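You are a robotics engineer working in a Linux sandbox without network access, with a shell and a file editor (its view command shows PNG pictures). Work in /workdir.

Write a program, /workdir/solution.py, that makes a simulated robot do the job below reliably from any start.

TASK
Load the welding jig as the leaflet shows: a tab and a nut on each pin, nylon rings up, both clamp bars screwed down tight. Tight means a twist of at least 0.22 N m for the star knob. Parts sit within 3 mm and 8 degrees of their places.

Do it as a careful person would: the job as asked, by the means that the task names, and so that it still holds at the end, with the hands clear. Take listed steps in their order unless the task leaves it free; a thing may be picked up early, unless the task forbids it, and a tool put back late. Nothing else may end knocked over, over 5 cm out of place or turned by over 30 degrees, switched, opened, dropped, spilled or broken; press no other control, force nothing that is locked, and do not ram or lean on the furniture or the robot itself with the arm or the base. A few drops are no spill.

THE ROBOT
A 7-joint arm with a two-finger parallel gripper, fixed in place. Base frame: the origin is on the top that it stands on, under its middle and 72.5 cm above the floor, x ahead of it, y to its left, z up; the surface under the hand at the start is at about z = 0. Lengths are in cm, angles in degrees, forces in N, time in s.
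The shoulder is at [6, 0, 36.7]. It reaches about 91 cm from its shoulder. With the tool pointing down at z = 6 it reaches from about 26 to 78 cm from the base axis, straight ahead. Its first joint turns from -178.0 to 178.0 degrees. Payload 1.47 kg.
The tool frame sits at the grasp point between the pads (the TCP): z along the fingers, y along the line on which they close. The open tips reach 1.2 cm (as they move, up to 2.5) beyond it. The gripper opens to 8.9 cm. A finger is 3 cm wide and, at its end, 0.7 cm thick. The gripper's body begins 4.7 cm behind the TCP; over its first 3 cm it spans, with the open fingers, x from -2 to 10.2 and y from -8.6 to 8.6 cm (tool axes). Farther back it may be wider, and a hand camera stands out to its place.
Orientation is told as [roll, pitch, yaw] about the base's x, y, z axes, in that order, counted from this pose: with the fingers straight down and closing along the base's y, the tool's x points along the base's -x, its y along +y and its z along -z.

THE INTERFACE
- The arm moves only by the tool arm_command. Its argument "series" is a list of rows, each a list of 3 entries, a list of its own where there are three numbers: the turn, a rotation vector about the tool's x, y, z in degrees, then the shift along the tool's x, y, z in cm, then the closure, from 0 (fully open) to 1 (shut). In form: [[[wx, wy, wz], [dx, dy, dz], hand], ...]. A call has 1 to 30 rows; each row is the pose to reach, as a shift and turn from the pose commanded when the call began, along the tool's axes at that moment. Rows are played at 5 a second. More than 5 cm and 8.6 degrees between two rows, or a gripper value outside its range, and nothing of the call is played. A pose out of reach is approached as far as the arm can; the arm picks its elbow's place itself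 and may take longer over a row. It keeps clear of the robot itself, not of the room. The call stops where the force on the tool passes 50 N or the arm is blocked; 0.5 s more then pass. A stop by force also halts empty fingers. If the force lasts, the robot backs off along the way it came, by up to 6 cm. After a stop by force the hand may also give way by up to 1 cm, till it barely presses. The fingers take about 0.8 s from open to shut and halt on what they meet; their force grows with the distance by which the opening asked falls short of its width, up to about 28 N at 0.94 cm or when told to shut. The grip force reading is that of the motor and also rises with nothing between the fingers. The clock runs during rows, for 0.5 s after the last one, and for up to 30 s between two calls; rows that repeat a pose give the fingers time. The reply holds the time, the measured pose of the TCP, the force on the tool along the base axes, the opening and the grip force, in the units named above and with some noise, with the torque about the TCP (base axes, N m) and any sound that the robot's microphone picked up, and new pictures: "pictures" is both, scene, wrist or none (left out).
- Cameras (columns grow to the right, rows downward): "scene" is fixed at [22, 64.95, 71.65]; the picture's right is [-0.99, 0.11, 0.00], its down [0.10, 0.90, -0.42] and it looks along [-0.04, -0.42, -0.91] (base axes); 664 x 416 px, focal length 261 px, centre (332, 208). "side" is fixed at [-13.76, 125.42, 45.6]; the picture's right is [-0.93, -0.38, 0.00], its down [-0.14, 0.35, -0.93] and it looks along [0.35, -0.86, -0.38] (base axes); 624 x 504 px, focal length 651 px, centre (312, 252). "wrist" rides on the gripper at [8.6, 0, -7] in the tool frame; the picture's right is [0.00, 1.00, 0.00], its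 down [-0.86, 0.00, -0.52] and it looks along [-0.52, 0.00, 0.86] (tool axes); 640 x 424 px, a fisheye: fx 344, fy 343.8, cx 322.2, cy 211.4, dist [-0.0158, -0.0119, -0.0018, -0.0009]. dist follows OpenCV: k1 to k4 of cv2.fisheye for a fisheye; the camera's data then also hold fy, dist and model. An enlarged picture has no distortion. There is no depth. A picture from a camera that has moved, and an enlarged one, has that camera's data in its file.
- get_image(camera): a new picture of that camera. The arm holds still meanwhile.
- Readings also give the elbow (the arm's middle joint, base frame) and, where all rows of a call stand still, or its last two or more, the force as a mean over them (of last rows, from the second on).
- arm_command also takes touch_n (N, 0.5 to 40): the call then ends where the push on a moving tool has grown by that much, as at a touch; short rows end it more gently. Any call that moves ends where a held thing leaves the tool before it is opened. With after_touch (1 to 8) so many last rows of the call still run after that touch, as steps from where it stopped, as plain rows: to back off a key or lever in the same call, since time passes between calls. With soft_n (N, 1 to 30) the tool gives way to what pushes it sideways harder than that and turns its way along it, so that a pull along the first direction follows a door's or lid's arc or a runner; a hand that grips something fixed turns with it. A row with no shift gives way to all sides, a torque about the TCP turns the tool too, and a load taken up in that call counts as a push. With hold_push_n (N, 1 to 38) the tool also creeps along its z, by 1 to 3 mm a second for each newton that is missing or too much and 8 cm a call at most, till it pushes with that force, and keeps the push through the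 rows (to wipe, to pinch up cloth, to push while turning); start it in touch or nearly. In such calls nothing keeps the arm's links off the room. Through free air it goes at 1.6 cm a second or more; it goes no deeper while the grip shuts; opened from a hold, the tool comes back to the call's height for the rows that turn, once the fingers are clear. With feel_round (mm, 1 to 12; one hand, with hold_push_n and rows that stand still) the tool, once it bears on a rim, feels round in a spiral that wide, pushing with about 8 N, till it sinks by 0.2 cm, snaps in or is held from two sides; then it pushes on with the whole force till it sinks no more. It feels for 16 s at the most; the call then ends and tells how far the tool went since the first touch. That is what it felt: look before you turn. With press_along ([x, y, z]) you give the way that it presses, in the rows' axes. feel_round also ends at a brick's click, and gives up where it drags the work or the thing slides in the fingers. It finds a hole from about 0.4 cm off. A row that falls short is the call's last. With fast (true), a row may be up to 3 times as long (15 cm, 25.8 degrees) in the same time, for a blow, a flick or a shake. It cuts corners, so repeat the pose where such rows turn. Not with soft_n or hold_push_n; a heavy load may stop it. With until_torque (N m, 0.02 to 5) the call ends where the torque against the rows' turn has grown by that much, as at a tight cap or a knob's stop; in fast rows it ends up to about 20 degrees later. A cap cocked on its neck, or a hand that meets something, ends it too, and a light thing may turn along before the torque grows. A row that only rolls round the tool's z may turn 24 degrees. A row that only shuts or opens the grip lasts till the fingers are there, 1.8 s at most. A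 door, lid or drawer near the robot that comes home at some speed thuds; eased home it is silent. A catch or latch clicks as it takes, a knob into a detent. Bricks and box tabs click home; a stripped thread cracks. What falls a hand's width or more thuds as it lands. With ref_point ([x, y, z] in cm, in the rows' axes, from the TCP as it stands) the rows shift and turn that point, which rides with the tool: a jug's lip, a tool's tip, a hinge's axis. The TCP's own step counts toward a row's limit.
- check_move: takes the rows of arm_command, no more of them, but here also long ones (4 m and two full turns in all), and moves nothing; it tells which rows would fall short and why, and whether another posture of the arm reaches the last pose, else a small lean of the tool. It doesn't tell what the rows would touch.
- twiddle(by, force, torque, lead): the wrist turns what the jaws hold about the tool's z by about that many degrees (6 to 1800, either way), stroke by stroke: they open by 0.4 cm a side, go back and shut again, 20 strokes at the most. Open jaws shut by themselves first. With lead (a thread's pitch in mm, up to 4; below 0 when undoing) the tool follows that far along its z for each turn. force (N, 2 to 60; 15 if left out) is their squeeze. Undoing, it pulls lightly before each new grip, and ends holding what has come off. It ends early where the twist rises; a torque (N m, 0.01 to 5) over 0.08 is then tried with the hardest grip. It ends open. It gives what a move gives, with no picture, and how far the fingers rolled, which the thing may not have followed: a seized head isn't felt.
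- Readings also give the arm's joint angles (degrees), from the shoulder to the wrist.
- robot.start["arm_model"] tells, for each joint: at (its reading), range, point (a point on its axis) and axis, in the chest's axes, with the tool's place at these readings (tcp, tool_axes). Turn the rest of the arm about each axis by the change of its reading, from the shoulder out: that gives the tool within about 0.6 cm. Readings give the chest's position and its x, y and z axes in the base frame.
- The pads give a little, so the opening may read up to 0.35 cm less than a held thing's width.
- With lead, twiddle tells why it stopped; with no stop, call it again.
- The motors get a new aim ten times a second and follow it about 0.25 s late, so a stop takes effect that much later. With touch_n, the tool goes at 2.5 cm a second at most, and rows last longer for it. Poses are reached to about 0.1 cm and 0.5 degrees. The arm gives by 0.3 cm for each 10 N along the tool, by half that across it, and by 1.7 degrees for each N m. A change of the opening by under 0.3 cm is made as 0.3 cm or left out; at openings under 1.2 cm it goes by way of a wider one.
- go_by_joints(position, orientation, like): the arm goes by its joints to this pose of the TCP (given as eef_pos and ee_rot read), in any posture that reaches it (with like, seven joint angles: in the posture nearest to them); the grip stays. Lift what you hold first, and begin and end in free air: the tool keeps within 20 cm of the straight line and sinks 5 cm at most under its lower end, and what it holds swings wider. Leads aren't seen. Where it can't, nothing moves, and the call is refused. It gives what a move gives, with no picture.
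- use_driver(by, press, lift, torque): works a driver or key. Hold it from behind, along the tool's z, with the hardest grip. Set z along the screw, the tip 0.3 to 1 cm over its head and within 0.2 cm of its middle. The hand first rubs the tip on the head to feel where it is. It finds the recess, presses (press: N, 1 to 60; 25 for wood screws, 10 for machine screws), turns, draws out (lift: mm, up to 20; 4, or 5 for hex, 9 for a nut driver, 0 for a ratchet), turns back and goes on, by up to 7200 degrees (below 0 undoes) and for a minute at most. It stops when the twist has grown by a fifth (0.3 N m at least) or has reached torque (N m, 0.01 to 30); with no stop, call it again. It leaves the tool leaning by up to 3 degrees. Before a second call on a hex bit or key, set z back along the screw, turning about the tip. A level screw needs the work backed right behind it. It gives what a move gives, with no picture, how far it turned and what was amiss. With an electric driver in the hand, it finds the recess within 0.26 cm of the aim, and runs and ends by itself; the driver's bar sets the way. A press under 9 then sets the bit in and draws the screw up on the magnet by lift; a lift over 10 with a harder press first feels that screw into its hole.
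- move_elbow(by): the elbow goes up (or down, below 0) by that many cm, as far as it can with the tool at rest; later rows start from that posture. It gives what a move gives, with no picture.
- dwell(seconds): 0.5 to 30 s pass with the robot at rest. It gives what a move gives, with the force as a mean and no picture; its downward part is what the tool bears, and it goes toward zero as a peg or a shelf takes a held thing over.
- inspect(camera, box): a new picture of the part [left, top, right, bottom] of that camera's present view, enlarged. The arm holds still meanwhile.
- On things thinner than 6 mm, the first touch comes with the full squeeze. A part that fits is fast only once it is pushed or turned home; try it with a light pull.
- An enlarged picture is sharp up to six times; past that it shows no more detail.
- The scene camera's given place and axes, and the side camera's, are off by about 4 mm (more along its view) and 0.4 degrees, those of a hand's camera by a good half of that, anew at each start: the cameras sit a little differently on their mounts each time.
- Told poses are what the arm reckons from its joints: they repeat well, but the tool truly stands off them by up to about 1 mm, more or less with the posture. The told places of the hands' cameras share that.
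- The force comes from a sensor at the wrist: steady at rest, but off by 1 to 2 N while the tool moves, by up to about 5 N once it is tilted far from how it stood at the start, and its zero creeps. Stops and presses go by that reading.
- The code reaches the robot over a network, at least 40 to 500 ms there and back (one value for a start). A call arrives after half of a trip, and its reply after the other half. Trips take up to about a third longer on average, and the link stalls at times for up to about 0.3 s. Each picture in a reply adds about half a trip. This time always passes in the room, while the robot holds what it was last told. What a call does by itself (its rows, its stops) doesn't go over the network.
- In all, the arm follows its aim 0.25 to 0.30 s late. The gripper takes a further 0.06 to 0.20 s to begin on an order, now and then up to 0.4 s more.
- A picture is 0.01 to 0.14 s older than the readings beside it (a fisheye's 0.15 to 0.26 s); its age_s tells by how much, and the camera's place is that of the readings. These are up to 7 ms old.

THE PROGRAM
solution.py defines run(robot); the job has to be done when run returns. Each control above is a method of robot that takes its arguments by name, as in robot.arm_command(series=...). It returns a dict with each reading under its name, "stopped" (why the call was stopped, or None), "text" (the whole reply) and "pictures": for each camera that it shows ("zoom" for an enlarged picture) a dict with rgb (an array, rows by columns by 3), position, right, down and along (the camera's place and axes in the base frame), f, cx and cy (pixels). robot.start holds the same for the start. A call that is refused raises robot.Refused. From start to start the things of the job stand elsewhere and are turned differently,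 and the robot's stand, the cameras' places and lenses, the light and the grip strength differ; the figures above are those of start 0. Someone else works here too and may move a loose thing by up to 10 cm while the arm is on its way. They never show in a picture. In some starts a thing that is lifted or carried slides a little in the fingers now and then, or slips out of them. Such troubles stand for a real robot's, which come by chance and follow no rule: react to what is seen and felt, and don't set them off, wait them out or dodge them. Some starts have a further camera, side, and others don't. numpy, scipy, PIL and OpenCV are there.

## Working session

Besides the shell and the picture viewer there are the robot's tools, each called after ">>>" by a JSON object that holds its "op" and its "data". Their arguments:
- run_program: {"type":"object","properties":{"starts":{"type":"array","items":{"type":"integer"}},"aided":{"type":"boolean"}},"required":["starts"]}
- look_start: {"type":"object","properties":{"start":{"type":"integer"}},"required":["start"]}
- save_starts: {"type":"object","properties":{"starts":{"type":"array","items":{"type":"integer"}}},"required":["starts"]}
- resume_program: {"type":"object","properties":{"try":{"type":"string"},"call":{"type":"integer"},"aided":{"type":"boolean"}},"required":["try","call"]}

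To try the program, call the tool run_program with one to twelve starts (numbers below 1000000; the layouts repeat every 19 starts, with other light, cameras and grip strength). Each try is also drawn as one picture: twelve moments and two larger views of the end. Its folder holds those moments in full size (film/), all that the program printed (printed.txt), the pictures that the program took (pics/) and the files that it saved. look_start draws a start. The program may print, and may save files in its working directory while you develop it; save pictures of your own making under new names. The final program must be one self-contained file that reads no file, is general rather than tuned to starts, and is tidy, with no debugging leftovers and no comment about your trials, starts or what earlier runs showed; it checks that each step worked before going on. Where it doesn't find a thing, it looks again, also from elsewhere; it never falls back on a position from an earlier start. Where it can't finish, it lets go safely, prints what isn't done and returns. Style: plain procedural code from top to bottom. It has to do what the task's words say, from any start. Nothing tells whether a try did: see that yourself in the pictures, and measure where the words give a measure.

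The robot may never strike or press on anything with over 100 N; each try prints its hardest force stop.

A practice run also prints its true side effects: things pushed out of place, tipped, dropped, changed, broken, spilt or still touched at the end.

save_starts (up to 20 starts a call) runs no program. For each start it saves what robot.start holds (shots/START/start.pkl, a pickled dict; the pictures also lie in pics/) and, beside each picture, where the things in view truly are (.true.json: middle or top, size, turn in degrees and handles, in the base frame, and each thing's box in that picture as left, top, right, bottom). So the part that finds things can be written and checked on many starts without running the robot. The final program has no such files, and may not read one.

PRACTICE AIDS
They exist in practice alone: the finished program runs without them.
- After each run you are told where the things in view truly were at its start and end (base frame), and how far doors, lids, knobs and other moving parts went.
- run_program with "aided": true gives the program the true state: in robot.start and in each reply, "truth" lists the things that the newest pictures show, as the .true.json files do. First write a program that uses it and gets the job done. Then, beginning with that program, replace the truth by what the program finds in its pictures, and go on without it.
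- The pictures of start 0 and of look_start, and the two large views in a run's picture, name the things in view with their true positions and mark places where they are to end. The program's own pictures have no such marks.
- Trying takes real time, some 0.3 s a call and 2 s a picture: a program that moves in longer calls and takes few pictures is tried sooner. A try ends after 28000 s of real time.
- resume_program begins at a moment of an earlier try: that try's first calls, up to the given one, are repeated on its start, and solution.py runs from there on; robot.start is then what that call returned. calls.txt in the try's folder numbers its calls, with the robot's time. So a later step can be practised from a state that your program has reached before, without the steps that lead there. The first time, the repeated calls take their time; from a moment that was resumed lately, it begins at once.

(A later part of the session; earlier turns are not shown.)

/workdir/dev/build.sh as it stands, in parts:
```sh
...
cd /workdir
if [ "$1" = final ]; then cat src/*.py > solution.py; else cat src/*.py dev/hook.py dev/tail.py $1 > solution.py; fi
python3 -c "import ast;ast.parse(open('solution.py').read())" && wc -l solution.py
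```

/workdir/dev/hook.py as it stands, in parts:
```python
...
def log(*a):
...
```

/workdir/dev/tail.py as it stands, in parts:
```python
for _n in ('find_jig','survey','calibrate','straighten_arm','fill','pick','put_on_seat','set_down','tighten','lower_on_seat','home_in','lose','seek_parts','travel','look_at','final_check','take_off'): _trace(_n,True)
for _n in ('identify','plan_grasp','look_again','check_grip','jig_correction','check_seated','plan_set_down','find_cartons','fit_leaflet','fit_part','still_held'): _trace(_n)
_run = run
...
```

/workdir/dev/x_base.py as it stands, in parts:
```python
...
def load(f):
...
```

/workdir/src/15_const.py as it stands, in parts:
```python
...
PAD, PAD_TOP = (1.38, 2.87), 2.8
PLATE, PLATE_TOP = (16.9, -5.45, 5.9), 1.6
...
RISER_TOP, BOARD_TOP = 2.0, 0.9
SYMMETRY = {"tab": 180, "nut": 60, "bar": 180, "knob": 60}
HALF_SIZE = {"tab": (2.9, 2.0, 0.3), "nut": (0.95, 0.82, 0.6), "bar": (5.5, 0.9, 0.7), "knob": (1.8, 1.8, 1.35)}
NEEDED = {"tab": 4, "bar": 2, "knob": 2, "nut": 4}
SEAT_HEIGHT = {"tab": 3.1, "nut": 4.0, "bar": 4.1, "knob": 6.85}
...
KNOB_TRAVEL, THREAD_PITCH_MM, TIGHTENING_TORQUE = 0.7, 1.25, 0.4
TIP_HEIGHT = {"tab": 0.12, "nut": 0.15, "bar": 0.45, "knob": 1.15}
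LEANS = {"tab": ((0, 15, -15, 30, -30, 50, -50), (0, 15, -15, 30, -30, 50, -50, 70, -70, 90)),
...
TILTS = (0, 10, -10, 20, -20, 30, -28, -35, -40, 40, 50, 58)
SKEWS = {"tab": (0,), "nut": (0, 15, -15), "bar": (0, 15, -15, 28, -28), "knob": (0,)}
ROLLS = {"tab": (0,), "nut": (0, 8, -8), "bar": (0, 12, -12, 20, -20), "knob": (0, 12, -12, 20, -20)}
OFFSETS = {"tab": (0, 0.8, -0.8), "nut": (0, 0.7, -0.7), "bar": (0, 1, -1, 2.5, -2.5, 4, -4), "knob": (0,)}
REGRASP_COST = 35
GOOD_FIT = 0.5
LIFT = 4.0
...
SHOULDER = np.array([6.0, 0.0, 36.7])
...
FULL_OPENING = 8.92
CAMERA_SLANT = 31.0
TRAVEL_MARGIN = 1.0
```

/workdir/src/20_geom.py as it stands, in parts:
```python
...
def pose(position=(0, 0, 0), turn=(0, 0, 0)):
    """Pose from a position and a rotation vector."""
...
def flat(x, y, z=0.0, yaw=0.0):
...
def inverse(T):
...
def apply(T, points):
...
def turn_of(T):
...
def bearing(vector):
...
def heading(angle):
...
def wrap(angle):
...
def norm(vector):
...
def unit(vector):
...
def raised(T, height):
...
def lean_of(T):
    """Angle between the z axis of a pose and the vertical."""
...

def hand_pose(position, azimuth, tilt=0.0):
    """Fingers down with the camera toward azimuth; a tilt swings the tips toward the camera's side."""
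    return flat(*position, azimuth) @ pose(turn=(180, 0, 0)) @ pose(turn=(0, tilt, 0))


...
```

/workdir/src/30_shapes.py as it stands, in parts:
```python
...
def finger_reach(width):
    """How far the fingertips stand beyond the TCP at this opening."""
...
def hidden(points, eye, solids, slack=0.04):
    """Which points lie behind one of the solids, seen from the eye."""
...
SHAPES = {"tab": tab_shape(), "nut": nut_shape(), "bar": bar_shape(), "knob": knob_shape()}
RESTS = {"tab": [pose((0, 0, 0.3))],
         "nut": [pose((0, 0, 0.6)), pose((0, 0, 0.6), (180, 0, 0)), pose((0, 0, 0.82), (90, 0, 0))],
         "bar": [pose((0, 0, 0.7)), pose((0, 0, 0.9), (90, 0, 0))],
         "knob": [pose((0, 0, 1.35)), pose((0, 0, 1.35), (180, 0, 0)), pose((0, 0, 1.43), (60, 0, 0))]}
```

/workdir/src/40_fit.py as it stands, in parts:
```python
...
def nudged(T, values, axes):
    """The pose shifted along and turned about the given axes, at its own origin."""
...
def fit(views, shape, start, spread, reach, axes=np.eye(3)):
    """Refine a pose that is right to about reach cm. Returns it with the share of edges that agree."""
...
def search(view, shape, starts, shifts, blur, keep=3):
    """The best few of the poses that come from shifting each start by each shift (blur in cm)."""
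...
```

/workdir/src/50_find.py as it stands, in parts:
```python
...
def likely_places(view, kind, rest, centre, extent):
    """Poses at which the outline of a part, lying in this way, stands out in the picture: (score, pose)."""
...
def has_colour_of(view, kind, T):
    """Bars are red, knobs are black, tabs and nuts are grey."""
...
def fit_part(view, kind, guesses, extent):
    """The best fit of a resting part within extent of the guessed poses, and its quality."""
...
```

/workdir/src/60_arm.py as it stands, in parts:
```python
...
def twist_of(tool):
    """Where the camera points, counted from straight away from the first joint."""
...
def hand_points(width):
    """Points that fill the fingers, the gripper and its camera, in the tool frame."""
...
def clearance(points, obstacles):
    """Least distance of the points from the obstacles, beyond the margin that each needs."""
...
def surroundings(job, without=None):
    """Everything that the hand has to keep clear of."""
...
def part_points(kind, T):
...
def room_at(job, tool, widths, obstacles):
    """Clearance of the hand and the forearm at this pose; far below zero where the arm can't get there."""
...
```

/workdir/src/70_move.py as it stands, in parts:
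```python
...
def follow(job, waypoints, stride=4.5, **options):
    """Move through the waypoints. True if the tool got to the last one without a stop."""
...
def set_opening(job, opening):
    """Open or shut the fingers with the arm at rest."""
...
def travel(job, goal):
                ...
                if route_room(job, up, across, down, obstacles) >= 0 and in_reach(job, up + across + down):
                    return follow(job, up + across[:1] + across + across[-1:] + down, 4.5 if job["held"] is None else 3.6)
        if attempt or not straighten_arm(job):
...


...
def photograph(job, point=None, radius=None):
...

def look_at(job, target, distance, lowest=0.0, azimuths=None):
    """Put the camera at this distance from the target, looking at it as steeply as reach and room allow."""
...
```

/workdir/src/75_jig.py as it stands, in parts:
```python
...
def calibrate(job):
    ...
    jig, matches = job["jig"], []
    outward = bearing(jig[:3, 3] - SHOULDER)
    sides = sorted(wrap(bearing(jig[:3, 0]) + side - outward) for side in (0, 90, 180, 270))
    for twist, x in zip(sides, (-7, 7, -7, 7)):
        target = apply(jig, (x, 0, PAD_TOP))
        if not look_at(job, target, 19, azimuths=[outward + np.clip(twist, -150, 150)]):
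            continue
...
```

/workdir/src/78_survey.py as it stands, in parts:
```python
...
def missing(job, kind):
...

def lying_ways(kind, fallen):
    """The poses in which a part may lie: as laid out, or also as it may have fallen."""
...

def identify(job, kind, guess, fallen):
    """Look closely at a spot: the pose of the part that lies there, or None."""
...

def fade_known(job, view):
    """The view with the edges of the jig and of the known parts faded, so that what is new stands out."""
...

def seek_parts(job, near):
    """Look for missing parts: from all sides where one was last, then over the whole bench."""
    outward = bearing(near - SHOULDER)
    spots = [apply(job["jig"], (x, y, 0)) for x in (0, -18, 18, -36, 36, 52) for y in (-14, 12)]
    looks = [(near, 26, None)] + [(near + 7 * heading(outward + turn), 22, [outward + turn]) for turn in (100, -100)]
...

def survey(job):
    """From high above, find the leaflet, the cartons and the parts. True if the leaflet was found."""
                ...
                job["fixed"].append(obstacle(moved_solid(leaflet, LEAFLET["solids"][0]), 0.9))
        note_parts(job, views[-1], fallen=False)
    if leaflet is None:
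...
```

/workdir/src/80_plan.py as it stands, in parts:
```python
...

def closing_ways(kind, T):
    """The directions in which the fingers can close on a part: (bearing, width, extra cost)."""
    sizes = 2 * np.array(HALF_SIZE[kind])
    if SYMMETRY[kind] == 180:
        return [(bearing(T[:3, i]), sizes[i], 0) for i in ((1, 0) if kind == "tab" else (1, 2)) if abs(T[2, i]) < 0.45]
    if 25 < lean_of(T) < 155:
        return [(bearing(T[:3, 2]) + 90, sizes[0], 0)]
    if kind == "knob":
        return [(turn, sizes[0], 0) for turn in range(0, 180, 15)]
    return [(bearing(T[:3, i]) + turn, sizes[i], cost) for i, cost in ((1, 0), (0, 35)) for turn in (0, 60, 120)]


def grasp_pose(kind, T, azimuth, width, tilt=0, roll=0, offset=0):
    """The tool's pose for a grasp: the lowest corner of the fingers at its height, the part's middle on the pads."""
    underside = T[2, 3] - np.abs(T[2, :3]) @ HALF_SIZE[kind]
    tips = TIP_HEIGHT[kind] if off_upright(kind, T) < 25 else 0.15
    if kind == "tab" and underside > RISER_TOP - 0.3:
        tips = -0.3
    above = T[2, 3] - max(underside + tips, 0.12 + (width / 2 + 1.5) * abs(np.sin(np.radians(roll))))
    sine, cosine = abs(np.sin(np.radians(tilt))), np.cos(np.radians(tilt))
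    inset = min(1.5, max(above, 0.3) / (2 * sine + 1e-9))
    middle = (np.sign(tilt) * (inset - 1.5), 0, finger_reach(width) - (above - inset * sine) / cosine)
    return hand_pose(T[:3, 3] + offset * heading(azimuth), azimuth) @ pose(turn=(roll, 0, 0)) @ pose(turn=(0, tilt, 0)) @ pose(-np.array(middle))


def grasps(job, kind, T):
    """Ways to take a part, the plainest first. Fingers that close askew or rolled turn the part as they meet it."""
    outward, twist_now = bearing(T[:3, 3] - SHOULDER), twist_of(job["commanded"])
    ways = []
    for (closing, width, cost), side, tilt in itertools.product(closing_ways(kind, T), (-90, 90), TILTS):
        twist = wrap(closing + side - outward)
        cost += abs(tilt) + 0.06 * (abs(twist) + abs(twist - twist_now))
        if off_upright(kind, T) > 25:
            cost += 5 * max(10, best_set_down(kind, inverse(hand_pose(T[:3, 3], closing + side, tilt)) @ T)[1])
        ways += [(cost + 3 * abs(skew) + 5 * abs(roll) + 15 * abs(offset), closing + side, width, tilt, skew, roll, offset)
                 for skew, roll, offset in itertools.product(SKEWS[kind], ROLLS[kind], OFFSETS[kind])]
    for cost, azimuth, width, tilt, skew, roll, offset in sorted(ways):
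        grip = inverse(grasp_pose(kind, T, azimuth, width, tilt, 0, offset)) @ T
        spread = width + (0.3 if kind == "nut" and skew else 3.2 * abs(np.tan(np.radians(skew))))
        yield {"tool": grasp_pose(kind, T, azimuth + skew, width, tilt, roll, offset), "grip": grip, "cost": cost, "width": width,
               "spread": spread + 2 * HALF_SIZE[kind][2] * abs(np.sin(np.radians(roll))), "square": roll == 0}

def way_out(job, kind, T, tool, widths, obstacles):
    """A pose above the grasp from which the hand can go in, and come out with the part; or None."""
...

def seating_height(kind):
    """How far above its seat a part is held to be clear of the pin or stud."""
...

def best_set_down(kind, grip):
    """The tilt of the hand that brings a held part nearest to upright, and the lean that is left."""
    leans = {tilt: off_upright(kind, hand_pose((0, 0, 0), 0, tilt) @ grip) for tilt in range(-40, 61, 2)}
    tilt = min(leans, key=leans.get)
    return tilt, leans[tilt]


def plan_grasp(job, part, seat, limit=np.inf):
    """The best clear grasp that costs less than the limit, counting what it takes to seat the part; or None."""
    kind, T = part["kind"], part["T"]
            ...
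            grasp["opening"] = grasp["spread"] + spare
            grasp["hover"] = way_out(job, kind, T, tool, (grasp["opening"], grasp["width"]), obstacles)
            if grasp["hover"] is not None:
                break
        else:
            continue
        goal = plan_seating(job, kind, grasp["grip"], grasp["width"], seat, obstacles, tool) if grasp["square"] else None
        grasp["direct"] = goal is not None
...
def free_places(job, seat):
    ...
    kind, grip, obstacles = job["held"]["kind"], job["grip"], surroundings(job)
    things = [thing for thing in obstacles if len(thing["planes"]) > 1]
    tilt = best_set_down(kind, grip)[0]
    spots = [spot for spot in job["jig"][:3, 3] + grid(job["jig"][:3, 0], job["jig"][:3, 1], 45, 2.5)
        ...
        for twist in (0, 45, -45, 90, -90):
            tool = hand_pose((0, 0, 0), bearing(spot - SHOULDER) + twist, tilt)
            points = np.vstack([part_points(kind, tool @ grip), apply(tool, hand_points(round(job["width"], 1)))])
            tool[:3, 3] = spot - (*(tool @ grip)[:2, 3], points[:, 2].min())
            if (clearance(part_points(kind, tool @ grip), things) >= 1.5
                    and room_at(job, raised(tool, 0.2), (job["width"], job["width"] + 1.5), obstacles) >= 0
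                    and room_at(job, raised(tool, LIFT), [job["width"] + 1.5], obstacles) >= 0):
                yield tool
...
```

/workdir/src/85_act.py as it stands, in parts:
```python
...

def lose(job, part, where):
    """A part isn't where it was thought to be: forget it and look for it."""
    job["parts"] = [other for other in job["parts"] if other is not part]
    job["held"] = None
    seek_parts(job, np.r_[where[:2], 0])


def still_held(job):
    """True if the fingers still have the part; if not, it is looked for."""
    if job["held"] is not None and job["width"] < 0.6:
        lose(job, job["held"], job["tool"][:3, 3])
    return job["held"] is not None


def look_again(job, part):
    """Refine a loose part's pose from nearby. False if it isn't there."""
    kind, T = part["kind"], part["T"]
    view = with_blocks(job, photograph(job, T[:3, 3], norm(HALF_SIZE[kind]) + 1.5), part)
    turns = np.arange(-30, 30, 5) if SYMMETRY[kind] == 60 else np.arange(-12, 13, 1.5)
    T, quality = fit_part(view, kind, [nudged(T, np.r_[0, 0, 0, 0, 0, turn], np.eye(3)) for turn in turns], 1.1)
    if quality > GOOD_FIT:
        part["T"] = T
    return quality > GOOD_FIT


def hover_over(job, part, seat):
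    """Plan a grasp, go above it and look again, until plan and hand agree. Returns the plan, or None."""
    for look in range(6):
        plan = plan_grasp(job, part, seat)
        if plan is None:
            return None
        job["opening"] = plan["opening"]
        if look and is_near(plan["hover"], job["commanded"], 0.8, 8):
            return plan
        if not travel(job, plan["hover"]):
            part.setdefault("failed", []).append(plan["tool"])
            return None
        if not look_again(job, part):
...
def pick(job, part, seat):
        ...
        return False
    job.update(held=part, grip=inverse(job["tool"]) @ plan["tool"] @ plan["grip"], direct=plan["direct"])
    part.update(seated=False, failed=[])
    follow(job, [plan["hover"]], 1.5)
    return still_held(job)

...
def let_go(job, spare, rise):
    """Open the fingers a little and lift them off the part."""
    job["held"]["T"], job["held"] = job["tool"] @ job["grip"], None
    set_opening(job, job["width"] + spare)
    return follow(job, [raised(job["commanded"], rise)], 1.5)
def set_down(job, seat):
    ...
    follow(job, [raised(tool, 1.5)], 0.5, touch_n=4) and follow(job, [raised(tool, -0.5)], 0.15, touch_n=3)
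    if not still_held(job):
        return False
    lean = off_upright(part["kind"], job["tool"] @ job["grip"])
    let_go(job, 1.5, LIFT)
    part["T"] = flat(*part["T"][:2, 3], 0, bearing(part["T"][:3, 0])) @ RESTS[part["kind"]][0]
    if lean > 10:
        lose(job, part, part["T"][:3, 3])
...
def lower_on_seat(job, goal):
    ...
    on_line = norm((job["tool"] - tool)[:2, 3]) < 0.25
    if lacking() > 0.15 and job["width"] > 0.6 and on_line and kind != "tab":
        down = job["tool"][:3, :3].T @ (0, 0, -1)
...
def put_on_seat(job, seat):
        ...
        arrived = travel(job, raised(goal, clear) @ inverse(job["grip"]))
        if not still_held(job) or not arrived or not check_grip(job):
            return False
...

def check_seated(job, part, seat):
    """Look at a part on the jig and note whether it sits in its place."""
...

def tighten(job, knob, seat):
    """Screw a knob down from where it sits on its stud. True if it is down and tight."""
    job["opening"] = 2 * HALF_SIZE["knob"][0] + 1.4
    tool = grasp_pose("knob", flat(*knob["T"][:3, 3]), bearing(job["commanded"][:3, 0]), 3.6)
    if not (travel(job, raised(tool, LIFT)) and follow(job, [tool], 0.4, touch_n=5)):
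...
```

```bash
cd /workdir && python3 - <<'E'
def sub(f,a,b,n=1):
    s=open(f).read(); assert s.count(a)>=1,(f,a); open(f,'w').write(s.replace(a,b) if n==0 else s.replace(a,b,n))
def cut(f,a,b,new):
    s=open(f).read(); i=s.index(a); j=s.index(b,i) if b else len(s); open(f,'w').write(s[:i]+new+s[j:])
# ---- constants
cut('src/15_const.py','TIP_HEIGHT','LEANS','''GRASP_HEIGHT = {"tab": 0, "nut": 0, "bar": 0, "knob": 0.8}
DEPTHS = {"tab": (0.6, 0.18), "nut": (0.45, 0.2), "bar": (0.25, -0.12), "knob": (1.0, 0.5)}
''')
sub('src/15_const.py','"tab": (0, 0.8, -0.8)','"tab": (0, 0.8, -0.8, 1.5, -1.5, 2.4, -2.4)')
sub('src/15_const.py','REGRASP_COST = 35','SET_DOWN_TURNS = [(tilt, 0) for tilt in range(-40, 61, 2)] + [(0, 45), (0, -45)]\nREGRASP_COST, HOPELESS_COST = 35, 600')
# ---- looking
sub('src/20_geom.py','''def hand_pose(position, azimuth, tilt=0.0):
    """Fingers down with the camera toward azimuth; a tilt swings the tips toward the camera's side."""
    return flat(*position, azimuth) @ pose(turn=(180, 0, 0)) @ pose(turn=(0, tilt, 0))''','''def hand_pose(position, azimuth, tilt=0.0, roll=0.0):
    """Fingers down with the camera toward azimuth; a tilt swings the tips toward the camera's side, a roll across."""
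    return flat(*position, azimuth) @ pose(turn=(180 + roll, 0, 0)) @ pose(turn=(0, tilt, 0))''')
cut('src/70_move.py','def look_at(',None,'''def look_at(job, target, distance, lowest=0.0, twists=(0, 35, -35, 70, -70, 110, -110, 150, -150), slanted=False):
    """Put the camera at this distance from the target, looking down on it (straight or slanted) as reach and room allow."""
    obstacles = surroundings(job)
    outward = bearing(target - SHOULDER)
    for tilt, twist in itertools.product((3, 45, -9, 21, 57, 67) if slanted else (21, 33, 45, 3, 57, -9, 67), twists):
        tool = hand_pose((0, 0, 0), outward + twist, tilt)
        sight = tool[:3, :3] @ job["mount"][:3, :3] @ unit(np.array([0, -0.15, 1]))
        tool[:3, 3] = target - distance * sight - apply(tool, job["mount"][:3, 3])
        tool[2, 3] = max(tool[2, 3], lowest)
        if room_at(job, tool, [job["opening"]], obstacles) > TRAVEL_MARGIN and travel(job, tool):
            return True
    return False


''')
sub('src/15_const.py','CAMERA_SLANT = 31.0\n','')
sub('src/75_jig.py','''    outward = bearing(jig[:3, 3] - SHOULDER)
    sides = sorted(wrap(bearing(jig[:3, 0]) + side - outward) for side in (0, 90, 180, 270))
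    for twist, x in zip(sides, (-7, 7, -7, 7)):
        target = apply(jig, (x, 0, PAD_TOP))
        if not look_at(job, target, 19, azimuths=[outward + np.clip(twist, -150, 150)]):''','''    for twist, x in ((-130, -7), (-45, 7), (45, -7), (130, 7)):
        target = apply(jig, (x, 0, PAD_TOP))
        if not look_at(job, target, 19, twists=[twist]):''')
sub('src/70_move.py','4.5 if job["held"] is None else 3.6','4.5 if job["held"] is None else 2.5')
# ---- survey
cut('src/78_survey.py','def lying_ways','def fade_known','''def candidates(job, view, kind, ways):
    """Poses beside the jig at which this picture seems to show a part that isn't known yet, the best first."""
    eye = view["T"][:3, 3]
    places = [place for way in ways for place in likely_places(view, kind, way, eye, min(40, 1.1 * eye[2]))]
    for score, T in sorted(places, key=lambda place: -place[0])[:40]:
        known = with_blocks(job, view)
        if over_jig(job, T) or hidden(T[None, :3, 3], eye, known["blocks"], -0.2)[0] or not has_colour_of(view, kind, T):
            continue
        T, quality = fit([known], SHAPES[kind], T, [0.5, 0.5, 0, 0, 0, 8], 0.3)
        if score + quality > (0.9 if len(ways) == 1 else 0.7):
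            yield T


def identify(job, kind, guess):
    """Look closely at a spot: the pose of the part that lies there as guessed, or None."""
    part = {"kind": kind, "T": guess, "seated": False}
    if look_again(job, part):
        job["parts"].append(part)


''')
sub('src/78_survey.py','def candidates(','''def over_jig(job, T):
    x, y, _ = apply(inverse(job["jig"]), T[:3, 3])
    return abs(x) < PLATE[0] and PLATE[1] < y < PLATE[2]


def candidates(''')
cut('src/78_survey.py','def identify','def fade_known','''def look_again(job, part):
    """Refine a loose part's pose from an enlarged picture. False if it isn't there."""
    kind, T = part["kind"], part["T"]
    view = with_blocks(job, photograph(job, T[:3, 3], norm(HALF_SIZE[kind]) + 1.5), part)
    turns = np.arange(-30, 30, 5) if SYMMETRY[kind] == 60 else np.arange(-12, 13, 1.5)
    T, quality = fit_part(view, kind, [nudged(T, np.r_[0, 0, 0, 0, 0, turn], np.eye(3)) for turn in turns], 1.1)
    good = quality > min(GOOD_FIT, 0.7 * part.get("quality", 1))
    if good:
        part["T"] = T
    return good


def note_parts(job, view):
    """Add the missing parts that this picture shows, lying as they were laid out, to the known ones."""
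    for kind in NEEDED:
        way = raised(RESTS[kind][0], RISER_TOP if kind == "tab" else 0)
        for T in itertools.islice(candidates(job, view, kind, [way]), missing(job, kind) and missing(job, kind) + 2):
            part = {"kind": kind, "T": T, "seated": False}
            if missing(job, kind) and look_again(job, part):
                job["parts"].append(part)


''')
cut('src/78_survey.py','def seek_parts','def survey','''def settled(kind, T):
    """A measured pose made exactly level, and put on the surface under it, where it nearly is."""
    for axis in (T[:3, 2], T[:3, 1]):
        if abs(axis[2]) > 0.99:
            T = nudged(T, np.r_[0, 0, 0, np.degrees(np.cross(axis, (0, 0, np.sign(axis[2]))))], np.eye(3))
    underside = apply(T, SHAPES[kind]["edges"][:, :3])[:, 2].min()
    gap = min(np.array([0, BOARD_TOP, PLATE_TOP, RISER_TOP, PAD_TOP, PAD_TOP + 0.6]) - underside, key=abs)
    return raised(T, gap) if abs(gap) < 0.25 else T


def search_spot(job, kind, centre, extent):
    """Look at a spot from three sides for a part that may lie in any way. True if one was found and noted."""
    centre, views = np.r_[centre[:2], 2.0], []
    for twists in ((0, 20, -20), (110, 80, 50, 30), (-110, -80, -50, -30)):
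        if look_at(job, centre, 16 + extent, 12, twists, slanted=True):
            views.append(fade_known(job, photograph(job, centre, extent + 4)))
    T, quality = locate(job, kind, views, centre, extent) if len(views) > 1 else (None, 0)
    if quality > FAIR_FIT:
        job["parts"].append({"kind": kind, "T": settled(kind, T), "seated": False, "quality": quality})
    return quality > FAIR_FIT


def seek_part(job, kind, near):
    """Look for a missing part: round where it was last, then over the bench and the jig. True if it was found."""
    job["opening"] = FULL_OPENING
    if search_spot(job, kind, near, 11):
        return True
    spots = [apply(job["jig"], (x, y, 0)) for x in (0, -20, 20, -38, 38, 52) for y in (-14, 14)]
    ways, tried = RESTS[kind] + [raised(RESTS[kind][0], RISER_TOP)], []
    for spot in sorted(spots, key=lambda spot: norm(spot - near)):
        if not look_at(job, spot, 32, 12):
            continue
        for T in list(itertools.islice(candidates(job, photograph(job), kind, ways), 2)):
            if all(norm((T - other)[:2, 3]) > 2 for other in tried):
                tried.append(T)
                if search_spot(job, kind, T[:3, 3], 3):
                    return True
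    return any(search_spot(job, kind, apply(job["jig"], (x, 0, 0)), 7) for x in (-12, 0, 12))


''')
sub('src/78_survey.py','note_parts(job, views[-1], fallen=False)','note_parts(job, views[-1])')
sub('src/15_const.py','GOOD_FIT = 0.5','GOOD_FIT, FAIR_FIT = 0.5, 0.4')
# ---- grasps
cut('src/80_plan.py','def closing_ways','def seating_height','''def closing_ways(kind, T):
    """The directions in which the fingers can close on a part: (direction, width, extra cost)."""
    sizes, axes = 2 * np.array(HALF_SIZE[kind]), T[:3, :3]
    if kind == "knob":
        ways = [(axes @ heading(bearing(axes[2]) + turn), sizes[0], 0) for turn in range(0, 180, 15)]
    elif kind == "nut":
        ways = [(axes @ heading(turn + 30 * i), sizes[i], 35 * (1 - i)) for turn in (0, 60, 120) for i in (0, 1)]
        ways.append((axes[:, 2], sizes[2], 0))
    else:
        ways = [(axes[:, i], sizes[i], 0) for i in range(3) if sizes[i] < FULL_OPENING]
    return [way for way in ways if abs(way[0][2]) < 0.72]


def grasp_pose(point, azimuth, width, depth, tilt=0, roll=0):
    """The tool's pose that has the point on its pads and the leading corner of the fingers this deep below it."""
    sine, cosine = abs(np.sin(np.radians(tilt))), np.cos(np.radians(tilt))
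    inset = min(1.5, max(depth, 0.3) / (2 * sine + 1e-9))
    on_pads = (np.sign(tilt) * (inset - 1.5), 0, finger_reach(width) - (depth - inset * sine) / cosine)
    return hand_pose(point, azimuth, tilt, roll) @ pose(-np.array(on_pads))


def grasps(job, kind, T):
    """Ways to take a part, the plainest first. Fingers that close askew or rolled turn the part as they meet it."""
    middle = apply(T, (0, 0, GRASP_HEIGHT[kind]))
    outward, twist_now = bearing(middle - SHOULDER), twist_of(job["commanded"])
    ways = []
    for (direction, width, extra), side in itertools.product(closing_ways(kind, T), (-90, 90)):
        azimuth = bearing(direction) + side
        slope = np.sign(side) * -np.degrees(np.arcsin(direction[2]))
        along, length = heading(azimuth), 1.2
        if SYMMETRY[kind] == 180:
            axis = np.abs(along @ T[:3, :3]).argmax()
            along, length = T[:3, axis], HALF_SIZE[kind][axis]
        twist = wrap(azimuth - outward)
        for tilt in TILTS:
            cost = extra + abs(tilt) + abs(slope) + 0.06 * (abs(twist) + abs(twist - twist_now))
            if off_upright(kind, T) > 25:
                cost += 4 * max(6, best_set_down(kind, inverse(hand_pose(middle, azimuth, tilt, slope)) @ T)[1])
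            rolls = {*ROLLS[kind], -round(slope)} if abs(slope) < 30 else ROLLS[kind]
            for skew, roll, offset, depth in itertools.product(SKEWS[kind], rolls, OFFSETS[kind], DEPTHS[kind]):
                if abs(offset) < length - 0.4:
                    total = cost + 3 * abs(skew) + 5 * abs(roll) + 15 * abs(offset) + 20 * (DEPTHS[kind][0] - depth)
                    ways.append((total, middle + offset * along, azimuth, width, depth, tilt, slope, skew, roll))
    for cost, point, azimuth, width, depth, tilt, slope, skew, roll in sorted(ways, key=lambda way: way[0]):
        spread = width + (0.3 if kind == "nut" and skew else 3.2 * abs(np.tan(np.radians(skew))))
        yield {"tool": grasp_pose(point, azimuth + skew, width, depth, tilt, slope + roll), "cost": cost, "width": width,
               "grip": inverse(grasp_pose(point, azimuth, width, depth, tilt, slope)) @ T, "square": abs(roll) < 4,
               "spread": spread + 2 * HALF_SIZE[kind][2] * abs(np.sin(np.radians(roll)))}


def way_in(job, tool, widths, obstacles):
    """A pose above the grasp from which the hand can go straight in, or None."""
    if room_at(job, tool, widths, obstacles) < 0:
        return None
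    back = -tool[:3, 2] / max(0.75, -tool[2, 2])
    for direction in (np.array([0, 0, 1]), back)[::1 if lean_of(tool) > 158 else -1]:
        if all(room_at(job, pose(share * LIFT * direction) @ tool, widths, obstacles) >= 0 for share in (1, 0.6, 0.3)):
            return pose(LIFT * direction) @ tool
    return None


def way_out(job, kind, T, grasp, obstacles):
    """Waypoints that bring the grasped part into free air, if need be from under something; or None."""
    tool, points = grasp["tool"], part_points(kind, T)
    tight = min(0, clearance(points, obstacles)) - 0.03
    rise = (grasp["hover"] - tool)[:3, 3]
    slides = [distance * heading(bearing(tool[:3, 1]) + turn) + (0, 0, 0.1) for distance in (1, 3, 5) for turn in (90, -90, 0, 180)]
    for slide, lift in [(0 * rise, rise), (0 * rise, np.array([0, 0, LIFT]))] + [(slide, rise) for slide in slides]:
        shifts = np.vstack([np.linspace(0 * slide, slide, 4)[1:], np.linspace(slide, slide + lift, 9)[1:]])
        if (all(clearance(points + shift, obstacles) >= tight for shift in shifts) and clearance(points + shifts[-1], obstacles) >= 0
                and all(room_at(job, pose(shift) @ tool, [grasp["width"]], obstacles) >= 0 for shift in shifts[[2, 4, -1]])):
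            return [pose(slide) @ tool, pose(slide + lift) @ tool]
    return None


''')
cut('src/80_plan.py','def best_set_down','def plan_grasp','''def best_set_down(kind, grip):
    """The tilt and roll of the hand that bring a held part nearest to upright, and the lean that is left."""
    tilt, roll = np.radians(SET_DOWN_TURNS).T
    upright = np.column_stack([np.sin(tilt) * np.cos(roll), -np.sin(roll), -np.cos(tilt) * np.cos(roll)]) @ grip[:3, 2]
    leans = np.degrees(np.arccos(np.clip(np.abs(upright) if SYMMETRY[kind] == 180 else upright, -1, 1)))
    return SET_DOWN_TURNS[leans.argmin()], leans.min()


''')
sub('src/80_plan.py','limit=np.inf','limit=HOPELESS_COST')
sub('src/80_plan.py','''            grasp["hover"] = way_out(job, kind, T, tool, (grasp["opening"], grasp["width"]), obstacles)
            if grasp["hover"] is not None:
                break
        else:
            continue
''','''            grasp["hover"] = way_in(job, tool, (grasp["opening"], grasp["width"]), obstacles)
            if grasp["hover"] is not None:
                break
        grasp["exit"] = None if grasp["hover"] is None else way_out(job, kind, T, grasp, obstacles)
        if grasp["exit"] is None:
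            continue
''')
cut('src/80_plan.py','    tilt = best_set_down(kind, grip)[0]','    spots = [','    turns = best_set_down(kind, grip)[0]\n')
sub('src/80_plan.py','''twist, tilt)
            points = np.vstack([part_points(kind, tool @ grip), apply(tool, hand_points(round(job["width"], 1)))])''','''twist, *turns)
            points = np.vstack([part_points(kind, tool @ grip)] + [apply(tool, hand_points(round(width, 1))) for width in widths])''')
sub('src/80_plan.py','''    things = [thing for''','''    widths = (job["width"], job["width"] + 1.5)
    things = [thing for''')
sub('src/80_plan.py','(job["width"], job["width"] + 1.5), obstacles','widths, obstacles')
sub('src/80_plan.py','[job["width"] + 1.5], obstacles','widths, obstacles')
# ---- acting
cut('src/85_act.py','def lose(','def hover_over','''def lose(job, part, where):
    """A part isn't where it was thought to be: forget it, get the hand clear and look for it."""
    job["parts"] = [other for other in job["parts"] if other is not part]
    job["held"] = None
    if job["tool"][2, 3] < 10:
        job["opening"] = min(job["width"] + 0.8, FULL_OPENING)
        follow(job, [raised(job["commanded"], 3)], 0.5, touch_n=10)
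    seek_part(job, part["kind"], np.r_[where[:2], 0])


def still_held(job):
    """True if the fingers still have the part, even if it has turned in them; if not, it is looked for."""
    if job["held"] is not None and abs(job["width"] - job["held width"]) > 0.4:
        set_opening(job, 0)
        job.update({"held width": job["width"], "direct": False})
        if job["width"] < 0.4:
            lose(job, job["held"], (job["tool"] @ job["grip"])[:3, 3])
    return job["held"] is not None


''')
sub('src/85_act.py','''    job.update(held=part, grip=inverse(job["tool"]) @ plan["tool"] @ plan["grip"], direct=plan["direct"])
    part.update(seated=False, failed=[])
    follow(job, [plan["hover"]], 1.5)
    return still_held(job)''','''    grip = inverse(job["tool"]) @ plan["tool"] @ plan["grip"]
    job.update({"held": part, "grip": grip, "held width": job["width"], "direct": plan["direct"]})
    lifted = follow(job, plan["exit"], 0.5, touch_n=12)
    if still_held(job) and not lifted and job["tool"][2, 3] < plan["exit"][-1][2, 3] - 1:
        follow(job, [plan["tool"]], 0.5, touch_n=12)
        let_go(job, plan["opening"] - job["width"], LIFT)
        part.setdefault("failed", []).append(plan["tool"])
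    return job["held"] is not None''')
sub('src/85_act.py','''    job["held"]["T"], job["held"] = job["tool"] @ job["grip"], None
''','''    job["held"].update(T=job["tool"] @ job["grip"], quality=1)
    job["held"] = None
''')
sub('src/85_act.py','''    if lean > 10:''','''    part["failed"] = []
    if lean > 10:''')
sub('src/85_act.py','''    if lacking() > 0.15 and job["width"] > 0.6 and on_line and kind != "tab":''','''    if lacking() > 0.15 and job["width"] > job["held width"] - 0.4 and on_line and kind != "tab":''')
sub('src/85_act.py','''        if not still_held(job) or not arrived or not check_grip(job):''','''        if not (still_held(job) and arrived and job["direct"] and check_grip(job)):''')
sub('src/85_act.py','''        if not still_held(job):
            return False
        if lacking < 0.25:
            let_go(job, 0.7, seating_height(kind) + 2.5)
            return True''','''        if lacking < 0.25 or job["width"] < job["held width"] - 0.4:
            let_go(job, job["held width"] + 0.7 - job["width"], seating_height(kind) + 2.5)
            return True''')
cut('src/85_act.py','def check_seated','def tighten','''def sits_on(kind, T, seat):
    turn = abs(wrap((bearing(T[:3, 0]) - bearing(seat[:3, 0])) * 360 / SYMMETRY[kind])) * SYMMETRY[kind] / 360
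    return norm((T - seat)[:3, 3]) < 0.26 and off_upright(kind, T) < 6 and (turn < 6 or kind == "knob")


def check_seated(job, part, seat):
    """Look at a part on the jig. True if it sits in its place."""
    kind = part["kind"]
    shape = SHAPES[kind]
    view = with_blocks(job, photograph(job, seat[:3, 3], 0.8 * norm(HALF_SIZE[kind]) + 1.5), part)
    turns = range(0, 60, 5) if SYMMETRY[kind] == 60 else range(-8, 9, 2)
    heights = np.arange(-1, 2.4, 0.06)[:, None] * (0, 0, 1)
    likely = search(view, shape, [seat @ flat(0, 0, 0, turn) for turn in turns], heights, 0.06)
    T, quality = max((fit([view], shape, T, [0.08, 0.08, 0.3, 2, 2, 4], 0.15) for T in likely),
                     key=lambda entry: entry[1], default=(seat, 0))
    part["seated"] = quality > FAIR_FIT and sits_on(kind, T, seat)
    if part["seated"]:
        part["T"] = T
    return part["seated"]


def next_part(job, kind, seat):
    """The loose part to take next: one that lies in the way of the seat, else the nearest that gave no trouble."""
    def distance(part):
        return norm((part["T"] - seat)[:2, 3])

    loose = [part for part in job["parts"] if part["kind"] == kind and not part["seated"]]
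    in_the_way = [part for part in loose if over_jig(job, part["T"]) and distance(part) < 2 * HALF_SIZE[kind][0]]
    return min(in_the_way or loose, key=lambda part: distance(part) + 100 * part.get("troubles", 0), default=None)


def fill(job, kind, seat):
    """Bring a part of this kind onto the seat. Returns the part, or None."""
    for _ in range(16):
        part = job["held"] or next_part(job, kind, seat)
        if part is None:
            if not (missing(job, kind) and seek_part(job, kind, seat[:3, 3])):
                return None
        elif job["held"] is None and sits_on(kind, part["T"], seat):
            part["seated"] = True
            return part
        elif job["held"] is None and not pick(job, part, seat):
            part["troubles"] = part.get("troubles", 0) + 1
        elif job["direct"] and put_on_seat(job, seat):
            if check_seated(job, part, seat):
                return part
            lose(job, part, seat[:3, 3])
        elif job["held"] is not None:
            set_down(job, seat)
    return None


''')
sub('src/85_act.py','grasp_pose("knob", flat(*knob["T"][:3, 3]), bearing(job["commanded"][:3, 0]), 3.6)','grasp_pose(knob["T"][:3, 3] + (0, 0, GRASP_HEIGHT["knob"]), bearing(job["commanded"][:3, 0]), 3.6, DEPTHS["knob"][0])')
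sub('dev/tail.py',"'seek_parts'","'seek_part','search_spot'")
sub('dev/tail.py',"'identify',","'locate',")
open('dev/tail.py','a').write('''_cg = check_grip
def check_grip(job):
    g = job['grip']; r = _cg(job); d = inverse(g) @ job['grip']; log('  grip change', (job['grip'] - g)[:3, 3], g[:3, :3] @ turn_of(d)); return r
''')
E
cat > tmp/t.py <<'E'
src=open('tmp/t8.py').read().split("if __name__")[0]; exec(src)
# sign checks
for tl,rl in ((20,0),(0,45),(-30,0)):
    t,r=np.radians([tl,rl]); print(hand_pose((0,0,0),33,tl,rl)[2,:3],np.array([np.sin(t)*np.cos(r),-np.sin(r),-np.cos(t)*np.cos(r)]))
job=mkjob(7)
T=flat(40,-25,3,20)@pose(turn=(20,0,0)); seen=set()
for g in grasps(job,'bar',T):
    k=round(bearing(g['tool'][:3,0])/90)
    if g['square'] and k not in seen: seen.add(k); print(g['tool'][:3,1],T[:3,1],g['cost'])
    if len(seen)>1: break
job=pickle.load(open('runs/013_start10/job.pkl','rb')); job['robot']=R(); job['held']=None
job['parts']=[p for p in job['parts'] if p['seated'] or p['kind']!='tab']
seat=job['jig']@flat(4.5,0,3.1,90)
for kind,T in [('tab',flat(21.39,22.27,1.9,174)),('knob',flat(20,-30,0,40)@RESTS['knob'][2]),('knob',flat(20,-30,0,40)@RESTS['knob'][1]),('nut',flat(20,-30,0,40)@RESTS['nut'][1]),('nut',flat(20,-30,0,40)@RESTS['nut'][2]),('bar',flat(20,-33,0,40)@RESTS['bar'][1]),('tab',flat(20,-33,2,40)@pose(turn=(90,0,0)))]:
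    p={'kind':kind,'T':T,'seated':False}; job['parts'].append(p); t=time.time()
    seat=job['jig']@flat(*{'tab':(4.5,0),'nut':(4.5,0)}.get(kind,(8.5,2.05)),SEAT_HEIGHT[kind],90*(kind=='tab'))
    g=plan_grasp(job,p,seat)
    if g:
        print(kind,round(lean_of(T)),'cost %.0f tilt %.0f roll %.0f w %.1f'%(g['cost'],np.degrees(np.arcsin(g['tool'][2,0])),np.degrees(np.arcsin(g['tool'][2,1])),g['width']),g['direct'],(g['exit'][0]-g['tool'])[:3,3],best_set_down(kind,g['grip']),end=' ')
        job.update(held=p,grip=g['grip'],width=g['width'],tool=g['hover']); sd=plan_set_down(job,seat); job['held']=None
        print(None if sd is None else (sd@g['grip'])[:3,3],'%.0fs'%(time.time()-t))
    else: print(kind,'NONE','%.0fs'%(time.time()-t))
    job['parts'].pop()
E
timeout 500 python3 tmp/t.py
```

```text
[ 0.34  0.   -0.94] [ 0.34 -0.   -0.94]
[ 0.   -0.71 -0.71] [ 0.   -0.71 -0.71]
[-0.5   0.   -0.87] [-0.5  -0.   -0.87]
[-0.32  0.88  0.34] [-0.32  0.88  0.34] 28.1553650837321
[ 0.32 -0.88 -0.34] [-0.32  0.88  0.34] 34.91458419798653
tab 0 cost 58 tilt -20 roll 0 w 4.0 True [0. 0. 0.] ((-20, 0), np.float64(0.0)) [12.01 28.92  0.3 ] 1s
knob 60 cost 56 tilt -28 roll 0 w 3.6 True [0. 0. 0.] ((32, 0), np.float64(0.0)) [ 22.05 -23.58   1.34] 4s
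knob 180 cost 408 tilt -40 roll 0 w 3.6 False [0. 0. 0.] ((60, 0), np.float64(80.0)) [37.01 31.43  2.29] 1s
nut 180 cost 398 tilt -40 roll 0 w 1.6 False [0. 0. 0.] ((60, 0), np.float64(80.0)) [37.01 31.43  2.44] 3s
nut 90 cost 127 tilt -28 roll 0 w 1.9 False [0. 0. 0.] ((60, 0), np.float64(1.999999999999583)) [37.01 31.43  2.31] 3s
bar 90 cost 221 tilt 0 roll 0 w 1.4 False [0. 0. 0.] ((0, 45), np.float64(44.999999999999986)) [ 22.05 -23.58   1.68] 1s
tab 90 cost 221 tilt 0 roll 0 w 0.6 False [0. 0. 0.] ((0, 45), np.float64(44.999999999999986)) [ 22.05 -23.58   1.68] 1s
```

```bash
cd /workdir && ls -la . src dev tmp | head -120 && wc -l src/* && cat dev/build.sh
```

```text
.:
total 116
drwxr-xr-x  9 agent agent  4096 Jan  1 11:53 .
drwxr-xr-x 22 root  root   4096 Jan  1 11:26 ..
drwxr-xr-x  2 agent agent  4096 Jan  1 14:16 dev
-rw-r--r--  1 agent agent   567 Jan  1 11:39 lst.py
drwxr-xr-x  2 agent agent  4096 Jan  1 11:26 pics
drwxr-xr-x 29 agent agent  4096 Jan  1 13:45 runs
-rw-r--r--  1 agent agent   868 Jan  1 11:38 sheet.py
drwxr-xr-x 21 agent agent  4096 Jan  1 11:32 shots
-rw-r--r--  1 agent agent 70243 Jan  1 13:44 solution.py
drwxr-xr-x  2 agent agent  4096 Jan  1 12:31 src
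drwxr-xr-x  3 agent agent  4096 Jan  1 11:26 start0
drwxr-xr-x  2 agent agent  4096 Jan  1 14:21 tmp

dev:
total 40
drwxr-xr-x 2 agent agent 4096 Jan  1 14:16 .
drwxr-xr-x 9 agent agent 4096 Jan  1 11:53 ..
-rw-r--r-- 1 agent agent  627 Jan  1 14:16 brief.py
-rwxr-xr-x 1 agent agent  222 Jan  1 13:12 build.sh
-rw-r--r-- 1 agent agent 3268 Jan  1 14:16 hook.py
-rw-r--r-- 1 agent agent 1602 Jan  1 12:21 lib.py
-rw-r--r-- 1 agent agent  700 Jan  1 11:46 mont.py
-rw-r--r-- 1 agent agent  873 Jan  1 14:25 tail.py
-rw-r--r-- 1 agent agent 2222 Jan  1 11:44 x_base.py
-rw-r--r-- 1 agent agent 1335 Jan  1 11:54 x_exp.py

src:
total 108
drwxr-xr-x 2 agent agent  4096 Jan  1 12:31 .
drwxr-xr-x 9 agent agent  4096 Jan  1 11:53 ..
-rw-r--r-- 1 agent agent   409 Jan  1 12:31 10_head.py
-rw-r--r-- 1 agent agent  1992 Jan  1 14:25 15_const.py
-rw-r--r-- 1 agent agent  3409 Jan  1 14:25 20_geom.py
-rw-r--r-- 1 agent agent  7487 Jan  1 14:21 30_shapes.py
-rw-r--r-- 1 agent agent  6456 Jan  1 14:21 40_fit.py
-rw-r--r-- 1 agent agent  8754 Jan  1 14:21 50_find.py
-rw-r--r-- 1 agent agent  5895 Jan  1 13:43 60_arm.py
-rw-r--r-- 1 agent agent  8840 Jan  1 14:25 70_move.py
-rw-r--r-- 1 agent agent  2558 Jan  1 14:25 75_jig.py
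-rw-r--r-- 1 agent agent  7358 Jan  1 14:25 78_survey.py
-rw-r--r-- 1 agent agent  9934 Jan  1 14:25 80_plan.py
-rw-r--r-- 1 agent agent 10822 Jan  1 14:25 85_act.py
-rw-r--r-- 1 agent agent  1529 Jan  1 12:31 90_run.py

tmp:
total 28284
drwxr-xr-x 2 agent agent    4096 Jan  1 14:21 .
drwxr-xr-x 9 agent agent    4096 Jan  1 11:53 ..
-rw-r--r-- 1 agent agent 1196444 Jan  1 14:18 a.png
-rw-r--r-- 1 agent agent 4291858 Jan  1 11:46 b.png
-rw-r--r-- 1 agent agent    3200 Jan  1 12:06 jigs.pkl
-rw-r--r-- 1 agent agent 2003885 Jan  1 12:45 m.png
-rw-r--r-- 1 agent agent 3674967 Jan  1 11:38 sheet_scene0.png
-rw-r--r-- 1 agent agent 3858229 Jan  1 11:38 sheet_scene1.png
-rw-r--r-- 1 agent agent 2851946 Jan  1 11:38 sheet_side0.png
-rw-r--r-- 1 agent agent 3253157 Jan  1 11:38 sheet_side1.png
-rw-r--r-- 1 agent agent 3622633 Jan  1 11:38 sheet_wrist0.png
-rw-r--r-- 1 agent agent 4122492 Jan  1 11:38 sheet_wrist1.png
-rw-r--r-- 1 agent agent    1785 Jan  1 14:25 t.py
-rw-r--r-- 1 agent agent     497 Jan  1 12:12 t1.py
-rw-r--r-- 1 agent agent     550 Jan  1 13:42 t10.py
-rw-r--r-- 1 agent agent    1215 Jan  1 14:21 t11.py
-rw-r--r-- 1 agent agent     870 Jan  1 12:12 t2.py
-rw-r--r-- 1 agent agent    2981 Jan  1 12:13 t3.py
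-rw-r--r-- 1 agent agent    1114 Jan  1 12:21 t4.py
-rw-r--r-- 1 agent agent    1137 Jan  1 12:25 t5.py
-rw-r--r-- 1 agent agent    1407 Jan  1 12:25 t6.py
-rw-r--r-- 1 agent agent    1447 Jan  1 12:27 t7.py
-rw-r--r-- 1 agent agent    3040 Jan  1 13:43 t8.py
-rw-r--r-- 1 agent agent    1041 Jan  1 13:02 t9.py
-rw-r--r-- 1 agent agent     969 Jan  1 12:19 x_survey.py
   14 src/10_head.py
   45 src/15_const.py
  105 src/20_geom.py
  157 src/30_shapes.py
  126 src/40_fit.py
  161 src/50_find.py
  125 src/60_arm.py
  188 src/70_move.py
   53 src/75_jig.py
  145 src/78_survey.py
  172 src/80_plan.py
  237 src/85_act.py
   35 src/90_run.py
 1563 total
#!/bin/sh
cd /workdir
if [ "$1" = final ]; then cat src/*.py > solution.py; else cat src/*.py dev/hook.py dev/tail.py $1 > solution.py; fi
python3 -c "import ast;ast.parse(open('solution.py').read())" && wc -l solution.py
```

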